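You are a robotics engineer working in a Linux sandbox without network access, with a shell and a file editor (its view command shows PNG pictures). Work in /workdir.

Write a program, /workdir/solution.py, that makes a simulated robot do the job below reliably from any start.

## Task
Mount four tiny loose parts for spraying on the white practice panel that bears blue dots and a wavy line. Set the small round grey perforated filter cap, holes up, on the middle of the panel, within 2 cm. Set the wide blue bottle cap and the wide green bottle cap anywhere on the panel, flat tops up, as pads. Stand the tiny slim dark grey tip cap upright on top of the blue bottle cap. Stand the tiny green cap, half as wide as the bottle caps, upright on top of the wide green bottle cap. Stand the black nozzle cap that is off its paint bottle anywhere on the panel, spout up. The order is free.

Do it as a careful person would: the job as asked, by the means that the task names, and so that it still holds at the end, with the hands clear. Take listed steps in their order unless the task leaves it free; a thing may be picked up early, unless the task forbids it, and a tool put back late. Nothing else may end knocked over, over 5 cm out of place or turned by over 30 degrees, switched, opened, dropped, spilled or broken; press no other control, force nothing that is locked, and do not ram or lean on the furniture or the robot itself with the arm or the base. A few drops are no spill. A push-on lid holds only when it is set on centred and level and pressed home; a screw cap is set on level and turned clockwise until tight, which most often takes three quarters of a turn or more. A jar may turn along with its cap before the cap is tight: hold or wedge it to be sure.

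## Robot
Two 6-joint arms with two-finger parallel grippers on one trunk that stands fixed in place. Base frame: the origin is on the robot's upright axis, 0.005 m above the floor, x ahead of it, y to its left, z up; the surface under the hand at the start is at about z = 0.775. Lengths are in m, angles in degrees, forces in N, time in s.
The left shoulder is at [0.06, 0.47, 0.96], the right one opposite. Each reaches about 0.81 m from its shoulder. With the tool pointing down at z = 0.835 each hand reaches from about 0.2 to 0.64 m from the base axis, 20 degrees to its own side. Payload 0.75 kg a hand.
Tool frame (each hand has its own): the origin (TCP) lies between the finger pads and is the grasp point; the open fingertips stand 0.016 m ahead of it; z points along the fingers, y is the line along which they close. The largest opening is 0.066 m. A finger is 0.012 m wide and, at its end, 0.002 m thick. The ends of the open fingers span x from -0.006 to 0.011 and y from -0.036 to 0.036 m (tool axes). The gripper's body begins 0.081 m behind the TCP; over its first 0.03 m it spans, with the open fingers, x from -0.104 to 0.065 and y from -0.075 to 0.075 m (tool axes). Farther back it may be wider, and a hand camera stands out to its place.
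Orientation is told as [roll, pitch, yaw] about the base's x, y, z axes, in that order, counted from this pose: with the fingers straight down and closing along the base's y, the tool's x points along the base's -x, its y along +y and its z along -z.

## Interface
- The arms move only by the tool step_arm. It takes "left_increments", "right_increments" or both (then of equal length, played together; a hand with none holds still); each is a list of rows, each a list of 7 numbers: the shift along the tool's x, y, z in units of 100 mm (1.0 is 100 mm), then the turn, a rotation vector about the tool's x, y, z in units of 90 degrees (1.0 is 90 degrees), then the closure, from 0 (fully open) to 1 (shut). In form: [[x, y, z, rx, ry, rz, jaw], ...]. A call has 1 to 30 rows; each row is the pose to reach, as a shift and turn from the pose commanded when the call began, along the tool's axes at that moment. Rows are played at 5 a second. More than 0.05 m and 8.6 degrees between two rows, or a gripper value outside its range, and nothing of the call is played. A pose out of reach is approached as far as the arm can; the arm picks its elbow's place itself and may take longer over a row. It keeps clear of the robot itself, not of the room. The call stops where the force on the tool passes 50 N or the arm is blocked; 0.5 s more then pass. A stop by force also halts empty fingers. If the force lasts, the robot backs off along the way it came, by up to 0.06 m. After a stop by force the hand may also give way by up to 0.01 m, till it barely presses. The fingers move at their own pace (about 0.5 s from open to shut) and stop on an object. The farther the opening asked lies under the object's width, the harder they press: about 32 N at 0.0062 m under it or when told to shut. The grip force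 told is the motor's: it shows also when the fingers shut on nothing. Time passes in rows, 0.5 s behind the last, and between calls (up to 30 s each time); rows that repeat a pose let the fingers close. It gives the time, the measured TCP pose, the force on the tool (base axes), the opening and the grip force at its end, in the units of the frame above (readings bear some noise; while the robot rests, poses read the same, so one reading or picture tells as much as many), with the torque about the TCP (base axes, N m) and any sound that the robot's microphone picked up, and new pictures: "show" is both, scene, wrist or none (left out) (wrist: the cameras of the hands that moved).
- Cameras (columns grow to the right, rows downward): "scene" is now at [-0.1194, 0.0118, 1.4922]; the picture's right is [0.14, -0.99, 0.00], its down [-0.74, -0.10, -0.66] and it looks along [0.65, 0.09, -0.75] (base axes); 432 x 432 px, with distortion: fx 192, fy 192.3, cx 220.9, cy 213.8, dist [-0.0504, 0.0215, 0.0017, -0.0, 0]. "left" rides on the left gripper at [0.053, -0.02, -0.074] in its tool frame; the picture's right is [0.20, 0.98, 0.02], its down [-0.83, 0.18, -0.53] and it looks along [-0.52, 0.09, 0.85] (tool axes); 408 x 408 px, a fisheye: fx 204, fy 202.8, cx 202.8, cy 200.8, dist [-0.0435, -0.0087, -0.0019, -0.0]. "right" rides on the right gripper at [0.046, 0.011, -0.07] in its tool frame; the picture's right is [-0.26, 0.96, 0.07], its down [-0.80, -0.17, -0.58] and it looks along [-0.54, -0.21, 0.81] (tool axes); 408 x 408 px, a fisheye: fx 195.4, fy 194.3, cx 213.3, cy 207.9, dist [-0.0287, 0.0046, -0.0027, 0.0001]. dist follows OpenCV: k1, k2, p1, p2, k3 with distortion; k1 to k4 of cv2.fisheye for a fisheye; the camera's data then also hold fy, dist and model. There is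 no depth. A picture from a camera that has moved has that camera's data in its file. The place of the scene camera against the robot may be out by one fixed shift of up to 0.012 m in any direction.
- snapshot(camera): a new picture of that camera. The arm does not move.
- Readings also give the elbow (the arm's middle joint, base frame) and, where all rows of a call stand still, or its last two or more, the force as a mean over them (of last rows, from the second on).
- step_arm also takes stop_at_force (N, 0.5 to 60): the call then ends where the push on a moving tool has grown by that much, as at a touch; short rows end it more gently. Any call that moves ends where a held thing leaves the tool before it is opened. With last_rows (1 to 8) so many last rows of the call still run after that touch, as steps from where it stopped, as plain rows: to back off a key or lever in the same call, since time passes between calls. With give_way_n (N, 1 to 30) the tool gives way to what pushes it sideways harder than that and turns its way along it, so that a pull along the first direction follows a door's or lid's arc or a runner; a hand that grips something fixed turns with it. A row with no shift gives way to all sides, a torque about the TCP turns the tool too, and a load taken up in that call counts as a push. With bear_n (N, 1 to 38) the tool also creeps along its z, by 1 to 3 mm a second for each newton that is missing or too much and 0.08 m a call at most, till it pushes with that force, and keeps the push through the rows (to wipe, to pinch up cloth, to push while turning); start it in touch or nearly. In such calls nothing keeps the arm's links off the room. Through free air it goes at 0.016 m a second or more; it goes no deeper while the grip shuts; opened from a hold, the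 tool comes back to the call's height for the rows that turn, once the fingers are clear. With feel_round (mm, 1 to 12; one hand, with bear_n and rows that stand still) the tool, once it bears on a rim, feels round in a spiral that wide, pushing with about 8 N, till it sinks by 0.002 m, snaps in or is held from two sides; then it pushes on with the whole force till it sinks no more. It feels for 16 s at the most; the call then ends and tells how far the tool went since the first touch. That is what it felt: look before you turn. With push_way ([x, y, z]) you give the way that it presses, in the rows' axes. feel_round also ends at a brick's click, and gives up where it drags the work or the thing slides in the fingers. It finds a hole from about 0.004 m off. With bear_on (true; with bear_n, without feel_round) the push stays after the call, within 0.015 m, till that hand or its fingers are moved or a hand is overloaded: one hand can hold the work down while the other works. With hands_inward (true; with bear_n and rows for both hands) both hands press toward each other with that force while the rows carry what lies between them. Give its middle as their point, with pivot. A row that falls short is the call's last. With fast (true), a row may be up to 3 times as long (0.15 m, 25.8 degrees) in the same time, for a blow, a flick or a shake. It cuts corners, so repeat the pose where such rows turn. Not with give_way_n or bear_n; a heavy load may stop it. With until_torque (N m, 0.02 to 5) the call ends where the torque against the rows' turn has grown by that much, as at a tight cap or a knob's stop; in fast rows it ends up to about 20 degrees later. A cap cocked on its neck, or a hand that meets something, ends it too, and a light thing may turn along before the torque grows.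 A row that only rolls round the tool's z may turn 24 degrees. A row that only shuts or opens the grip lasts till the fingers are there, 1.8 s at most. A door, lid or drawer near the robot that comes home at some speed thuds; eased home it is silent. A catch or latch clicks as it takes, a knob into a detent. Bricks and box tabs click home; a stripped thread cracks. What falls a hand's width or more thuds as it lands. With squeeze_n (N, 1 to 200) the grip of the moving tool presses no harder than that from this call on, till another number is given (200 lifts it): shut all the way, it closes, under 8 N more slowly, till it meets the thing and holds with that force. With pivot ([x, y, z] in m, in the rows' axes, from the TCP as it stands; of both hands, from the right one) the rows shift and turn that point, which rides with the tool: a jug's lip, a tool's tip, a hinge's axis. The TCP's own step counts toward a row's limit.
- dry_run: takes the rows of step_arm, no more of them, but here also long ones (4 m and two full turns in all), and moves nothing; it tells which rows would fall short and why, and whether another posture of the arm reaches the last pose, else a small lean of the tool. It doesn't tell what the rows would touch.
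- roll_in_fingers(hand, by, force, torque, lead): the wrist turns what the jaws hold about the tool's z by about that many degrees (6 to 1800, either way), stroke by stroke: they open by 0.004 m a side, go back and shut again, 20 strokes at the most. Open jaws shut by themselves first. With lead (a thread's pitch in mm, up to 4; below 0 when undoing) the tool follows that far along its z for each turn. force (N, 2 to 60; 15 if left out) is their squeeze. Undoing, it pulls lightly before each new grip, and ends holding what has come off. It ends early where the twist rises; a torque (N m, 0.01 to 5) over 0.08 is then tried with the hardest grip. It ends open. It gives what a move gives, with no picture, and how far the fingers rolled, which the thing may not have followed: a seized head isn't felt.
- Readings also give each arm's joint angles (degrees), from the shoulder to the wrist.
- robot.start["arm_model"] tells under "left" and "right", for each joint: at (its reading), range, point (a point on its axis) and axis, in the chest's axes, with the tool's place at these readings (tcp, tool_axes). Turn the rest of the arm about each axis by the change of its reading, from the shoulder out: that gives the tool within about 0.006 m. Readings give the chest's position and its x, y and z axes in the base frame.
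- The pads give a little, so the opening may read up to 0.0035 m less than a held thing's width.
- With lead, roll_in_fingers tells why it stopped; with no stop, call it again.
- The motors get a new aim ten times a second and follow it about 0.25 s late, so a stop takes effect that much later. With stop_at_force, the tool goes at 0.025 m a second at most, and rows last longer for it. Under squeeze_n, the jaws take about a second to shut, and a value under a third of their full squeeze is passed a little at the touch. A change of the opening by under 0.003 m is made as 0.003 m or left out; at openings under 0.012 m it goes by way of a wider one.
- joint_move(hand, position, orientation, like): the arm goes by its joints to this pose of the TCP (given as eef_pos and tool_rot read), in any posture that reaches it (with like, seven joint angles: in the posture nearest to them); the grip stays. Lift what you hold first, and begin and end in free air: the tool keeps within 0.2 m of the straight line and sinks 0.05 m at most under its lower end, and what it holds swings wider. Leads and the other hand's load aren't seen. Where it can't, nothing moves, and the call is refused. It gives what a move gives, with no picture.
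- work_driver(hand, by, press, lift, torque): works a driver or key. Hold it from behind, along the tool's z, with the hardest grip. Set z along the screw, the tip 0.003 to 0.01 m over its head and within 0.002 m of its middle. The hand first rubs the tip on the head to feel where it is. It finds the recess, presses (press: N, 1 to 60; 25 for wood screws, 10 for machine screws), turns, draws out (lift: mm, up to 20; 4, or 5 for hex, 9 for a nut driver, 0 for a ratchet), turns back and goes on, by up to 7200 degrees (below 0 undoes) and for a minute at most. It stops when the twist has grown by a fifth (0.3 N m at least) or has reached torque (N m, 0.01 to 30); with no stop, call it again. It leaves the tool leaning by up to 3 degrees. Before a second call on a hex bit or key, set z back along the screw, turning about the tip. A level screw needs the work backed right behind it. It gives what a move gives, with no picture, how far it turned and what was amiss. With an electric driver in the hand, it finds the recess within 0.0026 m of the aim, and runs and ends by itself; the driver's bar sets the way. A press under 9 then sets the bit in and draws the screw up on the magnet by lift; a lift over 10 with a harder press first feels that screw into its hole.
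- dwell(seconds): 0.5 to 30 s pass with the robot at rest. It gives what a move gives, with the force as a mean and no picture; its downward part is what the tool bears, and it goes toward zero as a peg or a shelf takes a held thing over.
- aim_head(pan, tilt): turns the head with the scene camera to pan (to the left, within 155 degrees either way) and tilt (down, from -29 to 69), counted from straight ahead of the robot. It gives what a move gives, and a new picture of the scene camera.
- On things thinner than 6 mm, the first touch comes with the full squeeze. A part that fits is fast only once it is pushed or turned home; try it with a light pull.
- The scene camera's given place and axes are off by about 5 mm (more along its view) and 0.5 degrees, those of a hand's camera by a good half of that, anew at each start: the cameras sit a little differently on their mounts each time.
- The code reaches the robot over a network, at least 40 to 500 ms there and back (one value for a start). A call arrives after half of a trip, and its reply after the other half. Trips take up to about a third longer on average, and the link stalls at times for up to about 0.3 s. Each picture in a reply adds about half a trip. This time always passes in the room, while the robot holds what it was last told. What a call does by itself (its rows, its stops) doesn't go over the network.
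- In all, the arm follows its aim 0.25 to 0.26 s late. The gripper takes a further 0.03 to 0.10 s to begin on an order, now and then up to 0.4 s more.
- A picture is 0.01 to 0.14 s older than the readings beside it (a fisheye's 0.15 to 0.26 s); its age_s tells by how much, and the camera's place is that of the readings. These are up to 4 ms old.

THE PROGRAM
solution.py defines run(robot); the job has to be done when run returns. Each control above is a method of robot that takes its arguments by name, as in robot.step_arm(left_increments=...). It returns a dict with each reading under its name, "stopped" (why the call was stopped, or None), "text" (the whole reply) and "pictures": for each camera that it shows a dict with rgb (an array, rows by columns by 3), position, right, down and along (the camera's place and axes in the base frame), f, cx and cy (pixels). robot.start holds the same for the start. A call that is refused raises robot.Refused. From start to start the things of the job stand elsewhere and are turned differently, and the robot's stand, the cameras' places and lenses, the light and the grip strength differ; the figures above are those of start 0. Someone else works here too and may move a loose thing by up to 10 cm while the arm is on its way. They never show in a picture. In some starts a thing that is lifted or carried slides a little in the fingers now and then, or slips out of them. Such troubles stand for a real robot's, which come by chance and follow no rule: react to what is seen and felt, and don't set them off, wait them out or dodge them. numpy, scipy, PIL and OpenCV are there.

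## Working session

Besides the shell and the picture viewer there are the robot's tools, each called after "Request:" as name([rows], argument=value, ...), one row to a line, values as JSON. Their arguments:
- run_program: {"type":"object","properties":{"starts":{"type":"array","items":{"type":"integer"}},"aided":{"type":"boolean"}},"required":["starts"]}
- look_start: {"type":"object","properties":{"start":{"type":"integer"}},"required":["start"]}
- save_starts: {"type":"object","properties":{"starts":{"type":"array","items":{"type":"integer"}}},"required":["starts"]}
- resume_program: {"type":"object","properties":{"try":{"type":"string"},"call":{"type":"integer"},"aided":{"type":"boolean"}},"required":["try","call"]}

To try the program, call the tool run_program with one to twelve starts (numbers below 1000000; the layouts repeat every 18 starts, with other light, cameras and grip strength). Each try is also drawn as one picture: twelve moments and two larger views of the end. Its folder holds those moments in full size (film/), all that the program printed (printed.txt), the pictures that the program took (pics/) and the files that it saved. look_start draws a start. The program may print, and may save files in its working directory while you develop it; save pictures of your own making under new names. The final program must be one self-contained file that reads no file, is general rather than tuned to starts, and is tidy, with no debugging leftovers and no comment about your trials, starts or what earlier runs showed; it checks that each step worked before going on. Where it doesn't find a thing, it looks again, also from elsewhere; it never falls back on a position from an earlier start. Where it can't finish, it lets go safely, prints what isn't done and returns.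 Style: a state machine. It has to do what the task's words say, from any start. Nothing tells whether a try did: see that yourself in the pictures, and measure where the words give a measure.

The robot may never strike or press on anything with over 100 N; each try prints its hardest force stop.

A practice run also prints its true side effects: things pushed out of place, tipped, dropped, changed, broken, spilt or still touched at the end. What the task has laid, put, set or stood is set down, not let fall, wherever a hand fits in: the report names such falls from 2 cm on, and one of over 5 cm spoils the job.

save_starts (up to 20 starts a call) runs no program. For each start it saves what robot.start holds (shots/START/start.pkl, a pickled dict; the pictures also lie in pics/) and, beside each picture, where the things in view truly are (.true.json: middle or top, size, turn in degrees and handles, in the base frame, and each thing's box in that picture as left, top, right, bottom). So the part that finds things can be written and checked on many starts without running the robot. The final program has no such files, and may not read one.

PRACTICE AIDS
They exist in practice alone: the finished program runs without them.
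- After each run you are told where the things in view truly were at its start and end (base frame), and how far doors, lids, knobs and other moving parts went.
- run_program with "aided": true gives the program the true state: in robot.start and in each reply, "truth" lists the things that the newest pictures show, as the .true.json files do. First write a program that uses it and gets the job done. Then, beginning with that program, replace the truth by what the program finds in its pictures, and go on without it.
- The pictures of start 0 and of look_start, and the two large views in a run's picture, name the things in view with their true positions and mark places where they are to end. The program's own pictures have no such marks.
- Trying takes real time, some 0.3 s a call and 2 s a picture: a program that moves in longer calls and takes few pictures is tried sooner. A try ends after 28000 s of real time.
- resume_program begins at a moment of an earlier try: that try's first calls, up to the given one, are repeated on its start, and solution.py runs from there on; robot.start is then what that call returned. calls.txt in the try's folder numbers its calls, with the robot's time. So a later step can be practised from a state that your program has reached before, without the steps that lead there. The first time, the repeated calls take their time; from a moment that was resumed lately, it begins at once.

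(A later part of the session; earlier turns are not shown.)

View /workdir/v/a.png

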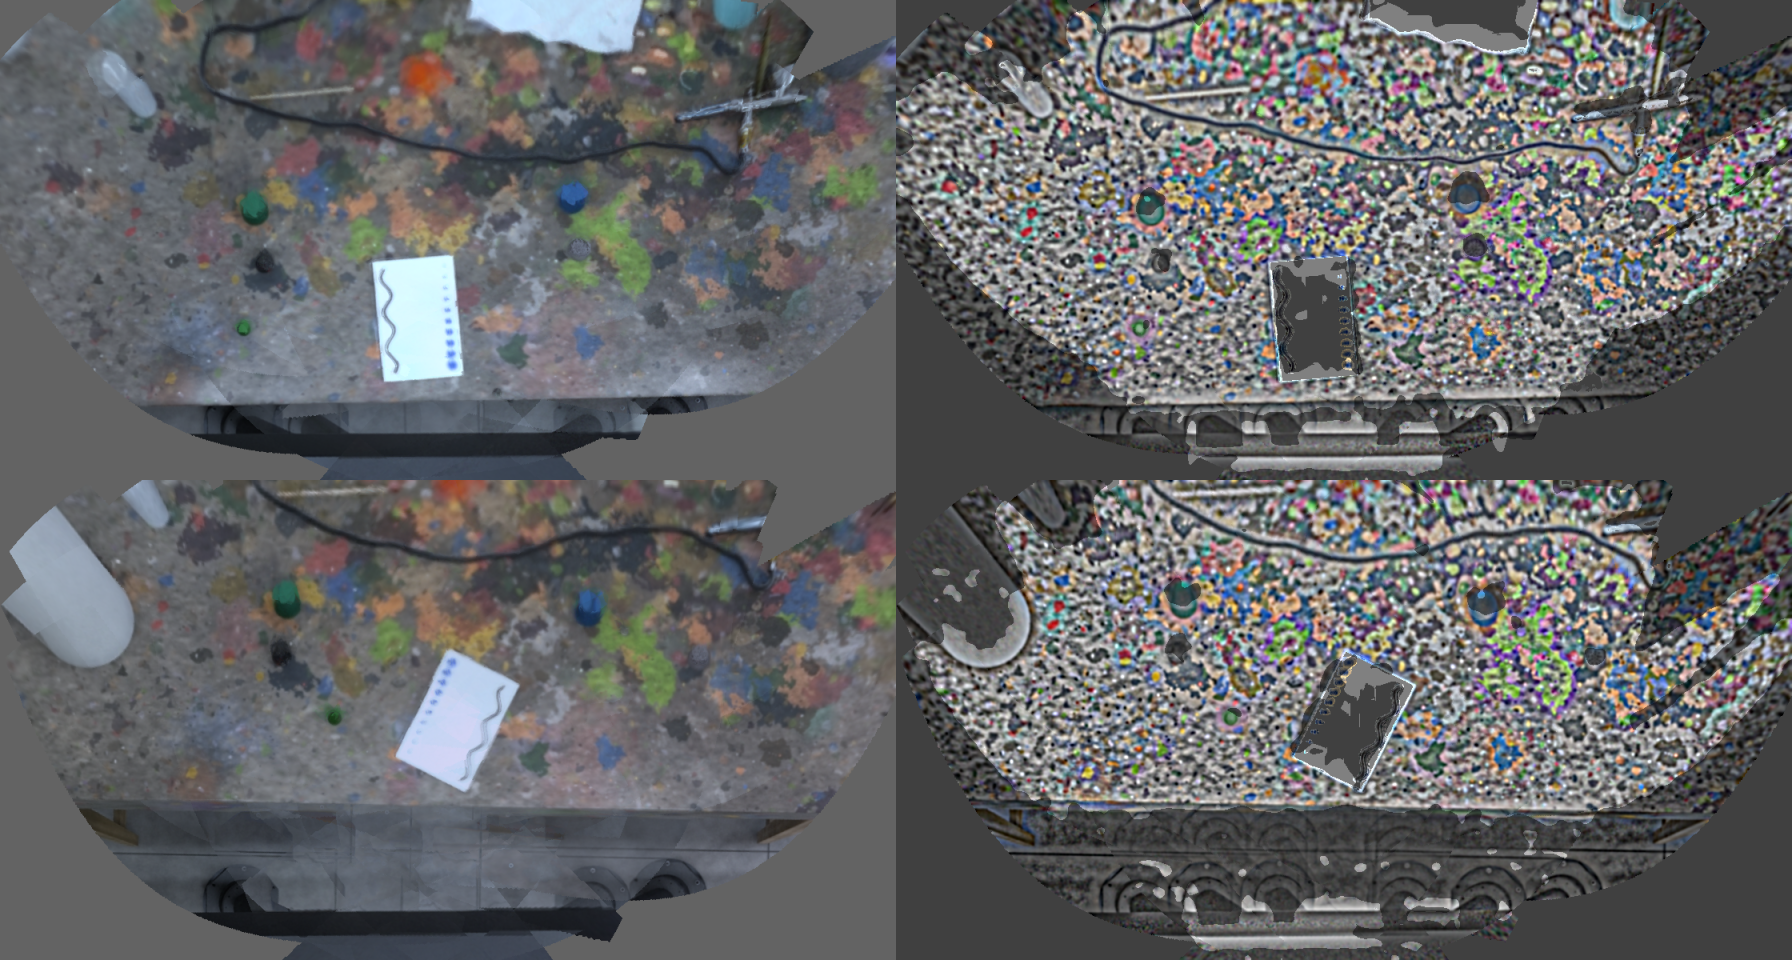

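```bash
cd /workdir && ls -la . src v 2>/dev/null | head -100 && wc -l src/*.py
```

```text
.:
total 112
drwxr-xr-x  8 agent agent  4096 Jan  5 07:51 .
drwxr-xr-x 22 root  root   4096 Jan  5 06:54 ..
-rw-r--r--  1 agent agent  1129 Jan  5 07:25 a1.py
-rw-r--r--  1 agent agent  1133 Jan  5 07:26 a2.py
-rw-r--r--  1 agent agent  3715 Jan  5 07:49 a3.py
-rw-r--r--  1 agent agent   836 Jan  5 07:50 a4.py
-rw-r--r--  1 agent agent   327 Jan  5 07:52 a5.py
-rw-r--r--  1 agent agent 20886 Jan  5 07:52 all.py
-rw-r--r--  1 agent agent  1232 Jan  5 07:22 kin.py
-rw-r--r--  1 agent agent  2429 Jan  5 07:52 load.py
-rw-r--r--  1 agent agent   967 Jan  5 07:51 o0
-rw-r--r--  1 agent agent   975 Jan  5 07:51 o1
drwxr-xr-x  2 agent agent  4096 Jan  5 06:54 pics
-rw-r--r--  1 agent agent  1023 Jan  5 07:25 plot.py
drwxr-xr-x 19 agent agent  4096 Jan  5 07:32 runs
drwxr-xr-x 60 agent agent  4096 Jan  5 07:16 shots
-rw-r--r--  1 agent agent  2150 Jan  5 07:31 solution.py
drwxr-xr-x  2 agent agent  4096 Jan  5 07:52 src
drwxr-xr-x  3 agent agent  4096 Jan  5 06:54 start0
-rw-r--r--  1 agent agent   520 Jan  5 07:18 tab.py
drwxr-xr-x  2 agent agent  4096 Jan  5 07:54 v
-rw-r--r--  1 agent agent  2977 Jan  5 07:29 vis0.py

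src:
total 36
drwxr-xr-x 2 agent agent 4096 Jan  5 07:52 .
drwxr-xr-x 8 agent agent 4096 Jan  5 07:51 ..
-rw-r--r-- 1 agent agent 8722 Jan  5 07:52 p1_base.py
-rw-r--r-- 1 agent agent 8981 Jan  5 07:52 p2_map.py
-rw-r--r-- 1 agent agent 3183 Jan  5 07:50 p4_arm.py

v:
total 387340
drwxr-xr-x 2 agent agent     4096 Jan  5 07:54 .
drwxr-xr-x 8 agent agent     4096 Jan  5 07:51 ..
-rw-r--r-- 1 agent agent     3403 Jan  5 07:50 005_start0_ba.pkl
-rw-r--r-- 1 agent agent 21507590 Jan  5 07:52 005_start0_be.pkl
-rw-r--r-- 1 agent agent     3403 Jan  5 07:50 005_start16_ba.pkl
-rw-r--r-- 1 agent agent 21507590 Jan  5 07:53 005_start16_be.pkl
-rw-r--r-- 1 agent agent     3403 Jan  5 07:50 007_start19_ba.pkl
-rw-r--r-- 1 agent agent 21505958 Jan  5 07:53 007_start19_be.pkl
-rw-r--r-- 1 agent agent     3403 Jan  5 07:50 007_start20_ba.pkl
-rw-r--r-- 1 agent agent 21505958 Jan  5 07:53 007_start20_be.pkl
-rw-r--r-- 1 agent agent     3403 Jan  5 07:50 007_start21_ba.pkl
-rw-r--r-- 1 agent agent 21505550 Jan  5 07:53 007_start21_be.pkl
-rw-r--r-- 1 agent agent     3403 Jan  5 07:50 007_start22_ba.pkl
-rw-r--r-- 1 agent agent 21505550 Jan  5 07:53 007_start22_be.pkl
-rw-r--r-- 1 agent agent     3403 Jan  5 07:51 007_start23_ba.pkl
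-rw-r--r-- 1 agent agent 21505958 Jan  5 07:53 007_start23_be.pkl
-rw-r--r-- 1 agent agent     3403 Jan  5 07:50 007_start24_ba.pkl
-rw-r--r-- 1 agent agent 21505958 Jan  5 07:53 007_start24_be.pkl
-rw-r--r-- 1 agent agent     3403 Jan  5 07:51 007_start25_ba.pkl
-rw-r--r-- 1 agent agent 21505958 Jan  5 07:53 007_start25_be.pkl
-rw-r--r-- 1 agent agent     3403 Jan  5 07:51 007_start26_ba.pkl
-rw-r--r-- 1 agent agent 21505550 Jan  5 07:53 007_start26_be.pkl
-rw-r--r-- 1 agent agent     3403 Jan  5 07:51 007_start27_ba.pkl
-rw-r--r-- 1 agent agent 21505958 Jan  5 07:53 007_start27_be.pkl
-rw-r--r-- 1 agent agent     3403 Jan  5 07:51 007_start28_ba.pkl
-rw-r--r-- 1 agent agent 21505958 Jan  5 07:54 007_start28_be.pkl
-rw-r--r-- 1 agent agent     3403 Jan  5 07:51 007_start29_ba.pkl
-rw-r--r-- 1 agent agent 21505958 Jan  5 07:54 007_start29_be.pkl
-rw-r--r-- 1 agent agent     3403 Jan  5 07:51 007_start31_ba.pkl
-rw-r--r-- 1 agent agent 21505550 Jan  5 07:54 007_start31_be.pkl
-rw-r--r-- 1 agent agent 21334893 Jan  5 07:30 V0.pkl
-rw-r--r-- 1 agent agent 21334893 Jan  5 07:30 V16.pkl
-rw-r--r-- 1 agent agent  2713235 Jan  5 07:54 a.png
-rw-r--r-- 1 agent agent   671842 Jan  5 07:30 m0.png
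-rw-r--r-- 1 agent agent   583149 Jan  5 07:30 m16.png
-rw-r--r-- 1 agent agent  2291260 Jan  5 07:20 n0.png
-rw-r--r-- 1 agent agent  2181351 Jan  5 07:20 n16.png
-rw-r--r-- 1 agent agent  2336030 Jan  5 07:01 s0.png
-rw-r--r-- 1 agent agent  2544877 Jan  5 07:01 s1.png
-rw-r--r-- 1 agent agent  2085661 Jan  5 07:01 s10.png
-rw-r--r-- 1 agent agent  2502980 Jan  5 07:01 s11.png
-rw-r--r-- 1 agent agent  2328603 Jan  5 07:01 s12.png
-rw-r--r-- 1 agent agent  2373955 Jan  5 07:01 s13.png
-rw-r--r-- 1 agent agent  2540886 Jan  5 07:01 s14.png
-rw-r--r-- 1 agent agent  2608232 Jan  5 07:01 s15.png
-rw-r--r-- 1 agent agent  2351908 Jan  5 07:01 s16.png
-rw-r--r-- 1 agent agent  2271686 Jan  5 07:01 s17.png
-rw-r--r-- 1 agent agent  2584818 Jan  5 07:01 s2.png
-rw-r--r-- 1 agent agent  2380891 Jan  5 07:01 s3.png
-rw-r--r-- 1 agent agent  2513091 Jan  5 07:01 s4.png
-rw-r--r-- 1 agent agent  2600745 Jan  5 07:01 s5.png
-rw-r--r-- 1 agent agent  2588395 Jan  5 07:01 s6.png
-rw-r--r-- 1 agent agent  2584735 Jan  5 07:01 s7.png
-rw-r--r-- 1 agent agent  2681547 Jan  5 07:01 s8.png
-rw-r--r-- 1 agent agent  2409120 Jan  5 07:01 s9.png
  213 src/p1_base.py
  177 src/p2_map.py
   67 src/p4_arm.py
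  457 total
```

```bash
cd /workdir && cat src/p1_base.py
```

```text
"""Mount the small parts on the practice panel.

The hand cameras first map the stained bench top. Every later picture is located
on that map, which tells where the fingers truly are. Poses are 4 x 4 matrices in
the bench frame: x and y as in the base frame, z up from the bench top.
"""
from dataclasses import dataclass

import cv2
import numpy as np
from scipy import ndimage
from scipy.spatial.transform import Rotation

MM = 1e-3
HANDS = ("left", "right")
BENCH_GUESS = 0.78                      # rough height of the bench; the map measures it
FULL_OPENING = 66 * MM
FINGERTIP = np.array([3, 0, 16.3]) * MM  # midway between the fingers' ends, tool frame
FINGERS_DOWN = np.diag([-1.0, 1.0, -1.0])
UP = np.array([0.0, 0.0, 1.0])


# ---------------------------------------------------------------- geometry

def turn(vector):
    return Rotation.from_rotvec(vector).as_matrix()


def pose(rotation, position):
    matrix = np.eye(4)
    matrix[:3, :3], matrix[:3, 3] = rotation, position
    return matrix


def carried(frame, points):
    """Points given in a frame, as seen from outside it."""
    return points @ frame[:3, :3].T + frame[:3, 3]


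def within(frame, points):
    """Outside points as seen from a frame."""
    return (points - frame[:3, 3]) @ frame[:3, :3]


def gap(a, b):
    """The shift and rotation vector that lead from pose b to pose a."""
    rotation = Rotation.from_matrix(a[:3, :3] @ b[:3, :3].T)
    return np.r_[a[:3, 3] - b[:3, 3], rotation.as_rotvec()]


def nudged(frame, change):
    return pose(turn(change[3:]) @ frame[:3, :3], frame[:3, 3] + change[:3])


def shifted(frame, shift):
    return pose(frame[:3, :3], frame[:3, 3] + shift)


def attitude(roll, pitch, yaw):
    return Rotation.from_euler("xyz", [roll, pitch, yaw], degrees=True).as_matrix() @ FINGERS_DOWN


def length(vectors):
    return np.linalg.norm(vectors, axis=-1)


def unit(vectors):
    return vectors / (length(vectors)[..., None] + 1e-12)


def at_height(xy, z):
    xy = np.asarray(xy, float)
    return np.concatenate([xy[..., :2], np.full(xy.shape[:-1] + (1,), z)], -1)


def lattice(radius, step, dimensions=2):
    """Regularly spaced offsets around zero, one a row."""
    count = round(radius / step)
    ticks = np.arange(-count, count + 1) * step
    return np.stack(np.meshgrid(*[ticks] * dimensions, indexing="ij"), -1).reshape(-1, dimensions)


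# ---------------------------------------------------------------- pictures

def blur(image, sigma):
    return cv2.GaussianBlur(image, (0, 0), sigma)


def masked_blur(image, mask, sigma):
    weight = mask.astype(np.float32)
    return blur(image * weight[..., None], sigma) / (blur(weight, sigma)[..., None] + 1e-6)


def sample(image, pixels):
    """Image values at an array of (column, row) places; zero outside."""
    flat = pixels.reshape(-1, 2).astype(np.float32)
    block = np.pad(flat, ((0, -len(flat) % 1024), (0, 0))).reshape(-1, 1024, 2)
    values = cv2.remap(image, block, None, cv2.INTER_LINEAR).reshape((-1,) + image.shape[2:])
    return values[:len(flat)].reshape(pixels.shape[:-1] + image.shape[2:])


class Camera:
    """A hand's fisheye camera and its place on the tool."""

    # Edges of one finger, in mm from the plane of its pad: from, to, samples.
    FINGER_EDGES = (((5.3, 0.07, 16.42), (0.8, 0.0, 16.32), 6),
                    ((-2.43, 0.24, 13.55), (-18.91, 4.74, -32.78), 24),
                    ((15.32, 16.81, -18.32), (8.97, 3.43, 13.0), 20))
    FINGER_HULL = np.array([[9.5, -1.5, 18], [-3.5, -1.5, 18], [10, 4, 18], [-3.5, 4, 18],
                            [-30, 4, -58], [-30, 30, -58], [25, 7, -39], [25, 32, -39],
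                            [25, 7, -56], [25, 32, -56]]) * MM

    def __init__(self, picture, tool):
        self.focal = np.array([picture["f"], picture["fy"]])
        self.centre = np.array([picture["cx"], picture["cy"]])
        self.dist = np.array(picture["dist"])
        self.shape = picture["rgb"].shape[:2]
        self.mount = np.linalg.inv(tool) @ self.stated_pose(picture)

    @staticmethod
    def stated_pose(picture):
        axes = np.c_[picture["right"], picture["down"], picture["along"]]
        return pose(Rotation.from_matrix(axes).as_matrix(), picture["position"])

    def pixels(self, points):
        """Where points of the camera's frame show in the picture."""
        off_axis = np.hypot(points[..., 0], points[..., 1]) + 1e-12
        angle = np.minimum(np.arctan2(off_axis, points[..., 2]), 1.5)
        bent = angle * np.polyval(np.r_[self.dist[::-1], 1], angle * angle)
        return self.centre + self.focal * points[..., :2] * (bent / off_axis)[..., None]

    def open_field(self, width):
        """1 where the picture shows the room, 0 on the fingers and outside the lens."""
        mask = np.zeros(self.shape, np.uint8)
        cv2.circle(mask, tuple(int(c) for c in self.centre), min(self.shape) // 2 - 14, 1, -1)
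        for side in (1, -1):
            hull = (self.FINGER_HULL + [0, width / 2, 0]) * [1, side, 1]
            chords = np.linspace(hull[:, None], hull[None], 8).reshape(-1, 3)
            outline = self.pixels(within(self.mount, chords)).round().astype(np.int32)
            cv2.fillConvexPoly(mask, cv2.convexHull(outline), 0)
        return mask.astype(np.float32)

    def calibrate(self, views):
        """Correct the mount so that the fingers' edges fall where the pictures show them."""
        stated = [gap(np.linalg.inv(v.reading) @ v.stated, self.mount) for v in views]
        mount = nudged(self.mount, np.mean(stated, 0))
        grey = np.mean([v.rgb.mean(2) for v in views], 0).astype(np.float32)
        half = np.mean([v.width for v in views]) / 2
        points = np.vstack([np.linspace(a, b, n) for a, b, n in self.FINGER_EDGES]) * MM
        along = np.vstack([[np.subtract(b, a)] * n for a, b, n in self.FINGER_EDGES]) * 1e-5
        points = np.vstack([points + [0, half, 0], points * [1, -1, 1] - [0, half, 0]])
        along = np.vstack([along, along * [-1, 1, -1]])

        def shown(shift):
            return self.pixels(within(mount, points - shift))

        outward = unit(shown(-along) - shown(0))[:, ::-1] * [-1, 1]
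        shifts = lattice(12 * MM, MM, 3)
        places, soft = shown(shifts[:, None]), blur(np.log(grey + 8), 1.2)
        contrast = sample(soft, places + outward) - sample(soft, places - outward)
        shift = shifts[np.argmax(np.minimum(contrast, 0.4).mean(1))]
        across = np.arange(-4, 4.01, 0.1)
        for _ in range(4):
            profiles = sample(grey, shown(shift)[:, None] + outward[:, None] * across[:, None])
            slope = ndimage.gaussian_filter1d(profiles, 7, axis=1, order=1)
            miss = across[20 + np.argmax(slope[:, 20:-20], 1)]
            rates = np.array([((shown(shift + step) - shown(shift)) * outward).sum(1)
                              for step in np.eye(3) * 1e-5]).T / 1e-5
            trust = 1 / np.hypot(1, 2 * miss)
            shift = shift + np.linalg.lstsq(rates * trust[:, None], miss * trust, rcond=None)[0]
        self.mount = shifted(mount, shift)


class View:
    """One picture of a hand camera, with the best estimate of where it was taken."""

    def __init__(self, arm, picture):
        self.arm, self.camera = arm, arm.camera
        self.rgb = np.asarray(picture["rgb"])[..., :3]
        self.tone = np.log(self.rgb.astype(np.float32) + 10)
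        self.gain = np.median(self.tone, (0, 1))
        self.stated = Camera.stated_pose(picture)
        self.reading, self.joints, self.width = arm.reading, arm.joints, arm.width
        self.tool = arm.tool()
        self.field = self.camera.open_field(self.width)

    @property
    def eye(self):
        return self.tool @ self.camera.mount

    def pixels(self, points):
        return self.camera.pixels(within(self.eye, points))

    def flattened(self, points, slant=1.5):
        """The picture laid onto level points, and which of them it shows well."""
        pixels, sight = self.pixels(points), self.eye[:3, 3] - points
        steep = length(sight[..., :2]) < slant * sight[..., 2]
        return sample(self.tone, pixels), steep & (sample(self.field, pixels) > 0.99)

    def rays(self, xy):
        return within(self.eye, at_height(xy, 0))

    def landing(self, rays):
        """Where rays meet the bench, and how that changes as the tool is nudged."""
        eye = self.eye
        ways = rays @ eye[:3, :3].T
        hits = eye[:3, 3] - ways * eye[2, 3] / ways[:, 2:]
        by_shift = np.tile(np.eye(2, 3), (len(rays), 1, 1))
        by_shift[:, :, 2] = -ways[:, :2] / ways[:, 2:]
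        by_turn = np.cross((hits - self.tool[:3, 3])[:, None], by_shift)
        return hits[:, :2], np.concatenate([by_shift, by_turn], 2)
```

```bash
cd /workdir && cat src/p2_map.py src/p4_arm.py load.py plot.py
```

```text
# ---------------------------------------------------------------- the map of the bench

MAP_CORNER = np.array([0.12, -0.56])
MAP_SIZE = np.array([0.60, 1.12])


def map_points(cell=MM, corner=MAP_CORNER, size=MAP_SIZE):
    """A regular grid of places on the bench; rows run along x."""
    ticks = [start + np.arange(round(span / cell)) * cell for start, span in zip(corner, size)]
    return at_height(np.stack(np.meshgrid(*ticks, indexing="ij"), -1), 0)


def texture(tone, mask):
    """The fine pattern of a flattened picture, free of its light and contrast."""
    detail = (masked_blur(tone, mask, 1) - masked_blur(tone, mask, 5)) * mask[..., None]
    return detail / np.sqrt(blur((detail * detail).mean(2), 4) + 0.02 ** 2)[..., None]


def match_patches(first, second, shared, search, half, step):
    """Grid cells of patches in one texture, and the cells where they show in another."""
    usable = cv2.erode(shared.astype(np.uint8), np.ones((2 * half + 1,) * 2))
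    reach, found = half + search, []
    for i, j in np.argwhere(usable[reach:-reach:step, reach:-reach:step]) * step + reach:
        fit = cv2.matchTemplate(second[i - reach:i + reach + 1, j - reach:j + reach + 1],
                                first[i - half:i + half + 1, j - half:j + half + 1],
                                cv2.TM_CCOEFF_NORMED)
        _, best, _, (b, a) = cv2.minMaxLoc(fit)
        if best > 0.55 and 0 < min(a, b) and max(a, b) < 2 * search:
            before, after = fit[[a - 1, a], [b, b - 1]], fit[[a + 1, a], [b, b + 1]]
            fine = (after - before) / (2 * (2 * best - before - after) + 1e-9)
            found.append([(i, j), fine + (i + a - search, j + b - search)])
    found = np.reshape(found, (-1, 2, 2))
    return found[:, 0], found[:, 1]


def robust_weights(misses, spread):
    return np.repeat(1 / (spread * (1 + (length(misses) / spread) ** 2)) ** 2, 2)


def adjust_views(views, links, spread):
    """One step of fitting all poses, and the arms' errors, to the matched patches."""
    arms = list(dict.fromkeys(view.arm for view in views))
    terms = len(Arm.ERROR_SPREAD)
    size = 6 * len(views) + terms * len(arms)
    of_view = np.arange(6 * len(views)).reshape(-1, 6)
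    of_arm = dict(zip(arms, np.arange(6 * len(views), size).reshape(-1, terms)))
    normal, pull = np.zeros((size, size)), np.zeros(size)

    def add(index, rates, miss, weight):
        normal[np.ix_(index, index)] += rates.T @ (rates * weight[:, None])
        pull[index] -= rates.T @ (weight * miss)

    for a, b, rays_a, rays_b in links:
        (hit_a, rate_a), (hit_b, rate_b) = views[a].landing(rays_a), views[b].landing(rays_b)
        miss, rates = hit_a - hit_b, np.concatenate([rate_a, -rate_b], 2)
        # Misses count relative to the cameras' height, or shrinking the map would pay.
        rise = np.concatenate([np.r_[UP, np.cross(v.eye[:3, 3] - v.tool[:3, 3], UP)]
                               for v in (views[a], views[b])])
        rates -= miss[..., None] * rise / (views[a].eye[2, 3] + views[b].eye[2, 3])
        add(np.r_[of_view[a], of_view[b]], rates.reshape(-1, 12), miss.ravel(),
            robust_weights(miss, spread))
    weight = 1 / np.repeat([1.5 * MM, 0.007], 3) ** 2
    for index, view in zip(of_view, views):
        basis = view.arm.error_basis(view.joints)
        miss = gap(view.tool, view.reading) + [0, 0, BENCH_GUESS, 0, 0, 0] - basis @ view.arm.errors
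        add(np.r_[index, of_arm[view.arm]], np.c_[np.eye(6), -basis], miss, weight)
    for arm in arms:
        add(of_arm[arm], np.eye(terms), arm.errors, 1 / Arm.ERROR_SPREAD ** 2)
    change = np.linalg.solve(normal, pull)
    for index, view in zip(of_view, views):
        view.tool = nudged(view.tool, change[index])
    for arm in arms:
        arm.errors = arm.errors + change[of_arm[arm]]


def align_views(views):
    """Find the true poses of overlapping pictures, coarse to fine."""
    for cell, search, half, spreads in ((2 * MM, 14, 9, (10, 5, 3, 2, 1)),
                                        (2 * MM, 10, 9, (5, 3, 2, 1, 0.6)),
                                        (MM, 3, 13, (0.6, 0.3, 0.3))):
        points = map_points(cell)
        flats = [view.flattened(points) for view in views]
        masks = [mask & ~panel_like(tone, mask) for tone, mask in flats]
        textures = [texture(tone, mask) for (tone, _), mask in zip(flats, masks)]
        links = []
        for a in range(len(views)):
            for b in range(a):
                here, there = match_patches(textures[a], textures[b], masks[a] & masks[b],
                                            search, half, 3 * half // 2)
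                if len(here) > 5:
                    links.append((a, b, views[a].rays(MAP_CORNER + here * cell),
                                  views[b].rays(MAP_CORNER + there * cell)))
        for spread in spreads:
            adjust_views(views, links, spread * MM)


def panel_like(tone, mask):
    """Where a flattened picture is far whiter than the bench."""
    if not mask.any():
        return mask
    white = tone.min(2)
    return mask & (white > max(np.percentile(white[mask], 30) + 0.7, np.log(150)))


def median_of(images, masks):
    """The median, cell by cell, of the pictures that show each cell."""
    stack = np.stack([np.where(m, image, np.inf) for image, m in zip(images, masks)], -1)
    stack.sort(-1)
    count = np.sum(masks, 0)[..., None]
    middle = np.take_along_axis(stack, np.dstack([(count - 1) // 2, count // 2]), -1).mean(-1)
    return np.where(count[..., 0] > 0, middle, 0).astype(np.float32)


class Bench:
    """The bare bench top as the survey saw it, at a millimetre a cell."""

    def __init__(self, views):
        points = map_points()
        tones, masks = zip(*(view.flattened(points, 1.9) for view in views))
        bare = [mask & ~panel_like(tone, mask) for tone, mask in zip(tones, masks)]
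        self.balance(views, [t[::6, ::6] for t in tones], [m[::6, ::6] for m in bare])
        self.tone = np.dstack([median_of([t[..., c] - v.gain[c] for v, t in zip(views, tones)], masks)
                               for c in range(3)])
        self.seen = (np.sum(masks, 0) >= 2).astype(np.float32)
        total = weights = plain = power = 0
        for view, tone, mask in zip(views, tones, bare):
            pattern = texture(tone, mask)
            weight = (mask * (0.2 / length(points - view.eye[:3, 3])) ** 4).astype(np.float32)
            total, weights = total + pattern * weight[..., None], weights + weight
            plain, power = plain + pattern, power + (pattern * pattern).sum(2)
        self.texture = total / (weights[..., None] + 1e-6)
        pairs = np.maximum(np.sum(bare, 0) - 1, 1).astype(np.float32)
        agreement = blur(((plain * plain).sum(2) - power) / pairs, 5) / (blur(power, 5) + 1e-6)
        self.level = (agreement > 0.25).astype(np.float32)

    @staticmethod
    def balance(views, tones, masks):
        """Give each picture the gain that makes the bench's usual colour zero."""
        mean, count = np.zeros_like(tones[0]), np.sum(masks, 0)
        for _ in range(8):
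            for view, tone, mask in zip(views, tones, masks):
                view.gain = np.median((tone - mean)[mask], 0).astype(np.float32)
            mean = sum((t - v.gain) * m[..., None] for v, t, m in zip(views, tones, masks))
            mean = mean / np.maximum(count, 1)[..., None]
            mean -= np.median(mean[count > 3], 0)

    @staticmethod
    def at(layer, points):
        return sample(layer, (points[..., 1::-1] - MAP_CORNER[::-1]) / MM)

    def locate(self, view):
        """Fit a new picture's pose to the map. Returns whether that worked."""
        guess, size = view.tool, np.array([0.44, 0.44])
        corner = np.round(view.tool[:2, 3] - size / 2, 3)
        points = map_points(MM, corner, size)
        known, level = self.at(self.texture, points), self.at(self.level, points) > 0.5
        prior = 1 / np.repeat([3 * MM, 0.02], 3) ** 2
        for search, spreads in ((9, (4, 2, 1, 0.5)), (3, (0.5, 0.3, 0.3))):
            tone, mask = view.flattened(points, 2.2)
            mask &= level & ~panel_like(tone, mask)
            here, there = match_patches(texture(tone, mask), known, mask, search, 10, 8)
            rays = view.rays(corner + here * MM)
            for spread in spreads:
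                hits, rates = view.landing(rays)
                miss, rates = hits - corner - there * MM, rates.reshape(-1, 6)
                weighted = rates.T * robust_weights(miss, spread * MM)
                view.tool = nudged(view.tool, -np.linalg.solve(
                    weighted @ rates + np.diag(prior),
                    weighted @ miss.ravel() + prior * gap(view.tool, guess)))
        if mask.any():
            view.gain = np.median((tone - self.at(self.tone, points))[mask], 0)
        view.matches = np.sum(length(miss) < 0.5 * MM)
        if view.matches < 15:
            view.tool = guess
        return view.matches >= 15


# ---------------------------------------------------------------- arms

class Arm:
    """One arm: its kinematics, the error of its readings and the friction of its joints."""

    JOINTS = [0, 1, 3, 4, 5, 6]
    # Likely size of: joint offsets, tool shift, tool turn, base shift, base tilt, joint sag.
    ERROR_SPREAD = np.r_[[0.02] * 3, [0.04] * 3, [0.002] * 3, [0.02] * 3,
                         0.003, 0.003, 0.015, 0.003, 0.003, [0.03] * 3]

    def __init__(self, robot, hand):
        self.robot, self.hand = robot, hand
        start, model = robot.start, robot.start["arm_model"][hand]
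        chest = np.array(start["chest position"])
        self.home = np.radians(model["at"])[self.JOINTS]
        self.limits = np.radians(model["range"])[self.JOINTS]
        self.pivots = np.array(model["point"])[self.JOINTS] + chest
        self.axes = unit(np.array(model["axis"])[self.JOINTS])
        self.home_tool = pose(Rotation.from_matrix(np.transpose(model["tool_axes"])).as_matrix(),
                              model["tcp"] + chest)
        self.errors = np.zeros(len(self.ERROR_SPREAD))
        self.local_error = np.zeros(6)
        self.read(start)
        self.camera = Camera(start["pictures"][hand], self.reading)

    def read(self, reply):
        self.reading = pose(attitude(*reply[self.hand + "_tool_rot"]), reply[self.hand + "_eef_pos"])
        rough = np.radians(reply[self.hand + "_joint angles"])[self.JOINTS]
        self.joints = self.inverse(self.reading, rough)
        self.width = reply[self.hand + "_width"]

    def forward(self, joints):
        """The tool's pose at these joint angles, and how it moves with each."""
        frame, axes, pivots = np.eye(4), [], []
        for axis, pivot, angle in zip(self.axes, self.pivots, joints - self.home):
            axes.append(frame[:3, :3] @ axis)
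            pivots.append(carried(frame, pivot))
            rotation = turn(axis * angle)
            frame = frame @ pose(rotation, pivot - rotation @ pivot)
        tool = frame @ self.home_tool
        return tool, np.c_[np.cross(axes, tool[:3, 3] - pivots), axes].T

    def inverse(self, goal, joints):
        for _ in range(30):
            tool, rates = self.forward(joints)
            miss = gap(goal, tool)
            if np.abs(miss).max() < 1e-5:
                break
            change = np.linalg.solve(rates.T @ rates + 1e-5 * np.eye(6), rates.T @ miss)
            joints = joints + change / max(1, np.abs(change).max() / 0.3)
        return joints

    def error_basis(self, joints):
        """How each of the arm's errors shifts and turns the tool at these joint angles."""
        tool, rates = self.forward(joints)
        tilt = np.c_[np.cross(np.eye(2, 3), tool[:3, 3] - self.pivots[1]), np.eye(2, 3)].T
        sag = rates[:, [1, 2, 4]] * rates[2, [1, 2, 4]]
        return np.c_[rates, np.kron(np.eye(2), tool[:3, :3]), np.eye(6, 3), tilt, sag]

    def error(self, joints):
        return self.error_basis(joints) @ self.errors + self.local_error - [0, 0, BENCH_GUESS, 0, 0, 0]

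    def tool(self):
        """The tool's true pose in the bench frame."""
        return nudged(self.reading, self.error(self.joints))


import glob,pickle,time,sys
exec(compile(''.join(open(f).read() for f in sorted(glob.glob('/workdir/src/p*.py'))),'/workdir/all.py','exec'))
open('/workdir/all.py','w').write(''.join(open(f).read() for f in sorted(glob.glob('/workdir/src/p*.py'))))
np.set_printoptions(precision=2,suppress=True,linewidth=200)
from plot import grid
class FR:
    def __init__(s,st):s.start=st
def truth_of(reps):
    T={}
    for x in reps:
        for t in x['truth']:
            n={'filter cap':'filter','practice panel':'panel','bottle cap':'blue' if t['centre'][1]<0 else 'green','small tip cap':'tip','spare green cap':'small','nozzle cap':'nozzle'}.get(t['name'])
            if n and t['centre'][2]<.85:T[n]=t
    return T
def survey(f,cache=True):
    log=pickle.load(open(f,'rb'));rb=FR(log[0][2]);arms={h:Arm(rb,h) for h in HANDS};V=[]
    for h,a in arms.items():
        vs=[]
        for t,c,r in log:
            if t[:2]=='sv':a.read(r);vs.append(View(a,r['pictures'][h]))
        a.camera.calibrate(vs)
        for v in vs:v.field=a.camera.open_field(v.width)
        V+=vs
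    cf=f.replace('log.pkl','ba.pkl').replace('runs/','v/').replace('/ba','_ba')
    if cache and glob.glob(cf):
        T,E=pickle.load(open(cf,'rb'))
        for v,t in zip(V,T):v.tool=t
        for h in HANDS:arms[h].errors=E[h]
    else:
        align_views(V);pickle.dump(([v.tool for v in V],{h:arms[h].errors for h in HANDS}),open(cf,'wb'))
    return log,arms,V,truth_of([r for t,c,r in log if t[0]=='s' and t!='shut'])
FILES=sorted(glob.glob('runs/00[57]*/log.pkl'))
def show(t): return np.clip(np.exp(t)-10,0,255).astype(np.uint8)
def full(f):
    log,arms,V,T=survey(f);cf=f.replace('log.pkl','be.pkl').replace('runs/','v/').replace('/be','_be')
    N=[]
    for t,c,r in log:
        if t=='near':
            for h,a in arms.items():
                a.read(r);v=View(a,r['pictures'][h]);v.truth=truth_of([r]);N.append(v)
    if glob.glob(cf):
        d,g,n=pickle.load(open(cf,'rb'));B=Bench.__new__(Bench);B.__dict__=d
        for v,x in zip(V,g):v.gain=x
        for v,x in zip(N,n):v.gain,v.tool=x
    else:
        t0=time.time();B=Bench(V);t1=time.time()
        for v in N:
            g=v.tool;B.locate(v)
        print(f[5:16],'%.1f %.2f'%(t1-t0,time.time()-t1),[int(v.matches) for v in N],gap(v.tool,g)*1000)
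        pickle.dump((B.__dict__,[v.gain for v in V],[(v.gain,v.tool) for v in N]),open(cf,'wb'))
    return log,arms,V,T,B,N
import numpy as np, cv2
COL=[(200,0,0),(0,0,220),(0,150,0),(0,140,220),(150,0,150),(0,0,0),(150,150,0),(120,120,120)]
def panel(series,title='',size=(380,280),line=True):
    W,H=size; im=np.full((H,W,3),255,np.uint8)
    X=np.concatenate([s[0] for s in series]);Y=np.concatenate([s[1] for s in series])
    x0,x1,y0,y1=X.min(),X.max()+1e-9,Y.min(),Y.max()+1e-9
    f=lambda x,y:(int(40+(x-x0)/(x1-x0)*(W-50)),int(H-20-(y-y0)/(y1-y0)*(H-40)))
    if y0<0<y1: cv2.line(im,f(x0,0),f(x1,0),(200,200,200))
    for k,s in enumerate(series):
        P=[f(*p) for p in zip(s[0],s[1])]
        for p in P: cv2.circle(im,p,2,COL[k%8],-1)
        if line: cv2.polylines(im,[np.array(P)],False,COL[k%8])
    for t,p in((title,(50,12)),('%.3g'%y1,(0,25)),('%.3g'%y0,(0,H-20)),('%.3g'%x0,(35,H-4)),('%.3g'%x1,(W-45,H-4))): cv2.putText(im,t,p,0,.4,(0,0,0))
    return im
def grid(ims,n):
    ims=list(ims)
    while len(ims)%n: ims.append(np.zeros_like(ims[0]))
    return np.vstack([np.hstack(ims[i:i+n]) for i in range(0,len(ims),n)])
```

```bash
cd /workdir && cat solution.py
```

```text
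import numpy as np, pickle
from scipy.spatial.transform import Rotation as Rot
R0=np.diag([-1.,1,-1])
SH={'left':np.array([.06,.47]),'right':np.array([.06,-.47])}
def rot(rpy): return Rot.from_euler('xyz',rpy,degrees=True).as_matrix()@R0
def ori(h,xy,lean=0,dyaw=0):
    d=np.array(xy[:2])-SH[h]
    return rot([0,-lean,np.degrees(np.arctan2(d[1],d[0]))+dyaw])
def run(robot):
    log=[('start',None,robot.start)]
    cmd={h:(np.array(robot.start[h+'_eef_pos'])+[0,0,.005],rot([0,0,0])) for h in SH}
    def go(tag,goals,jaw=0,show='wrist',hold=2):
        n=1;dl={}
        for h,(p,R) in goals.items():
            p0,Rc=cmd[h]
            d=Rc.T@(np.array(p)-p0); r=Rot.from_matrix(Rc.T@R).as_rotvec()
            dl[h]=(d,r); n=max(n,int(np.ceil(np.linalg.norm(d)/.03)),int(np.ceil(np.degrees(np.linalg.norm(r))/7)))
            cmd[h]=(np.array(p),R)
        kw={}
        for h,(d,r) in dl.items():
            kw[h+'_increments']=[[*map(float,d*10*t),*map(float,r*2/np.pi*t),jaw] for t in list(np.arange(1,n+1)/n)+[1]*hold]
        if show: kw['show']=show
        r=robot.step_arm(**kw)
        log.append((tag,dict(cmd),r))
        return r
    L=[(.29,.29),(.38,.27),(.47,.25),(.48,.16),(.38,.16),(.28,.17),(.28,.05),(.37,.05),(.46,.07)]
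    Rr=[(.28,-.05),(.37,-.05),(.46,-.07),(.50,-.18),(.39,-.18),(.28,-.19),(.30,-.33),(.40,-.32),(.50,-.30)]
    for i,(a,b) in enumerate(zip(L,Rr)):
        r=go('sv%d'%i,{'left':([*a,.91],ori('left',a,10)),'right':([*b,.91],ori('right',b,10))})
        if i==6:
            for j in (.5,.85): go('jaw',dict(cmd),jaw=j,hold=4)
    T={}
    for _,_,x in log:
        for t in x['truth']:
            n=t['name']
            if n=='bottle cap': n+=' blue' if t['centre'][1]<0 else ' green'
            if t['centre'][2]<.85: T[n]=t
    z0=T['practice panel']['foot_top_z'][0]
    for a,b in (('nozzle cap','small tip cap'),('spare green cap','filter cap')):
        pa=T[a]['centre'][:2];pb=T[b]['centre'][:2]
        if np.hypot(*np.subtract(pa,pb))>.3:
            go('near',{'left':([*pa,z0+.08],ori('left',pa,10)),'right':([*pb,z0+.07],ori('right',pb,10))})
    pickle.dump(log,open('log.pkl','wb'))
```

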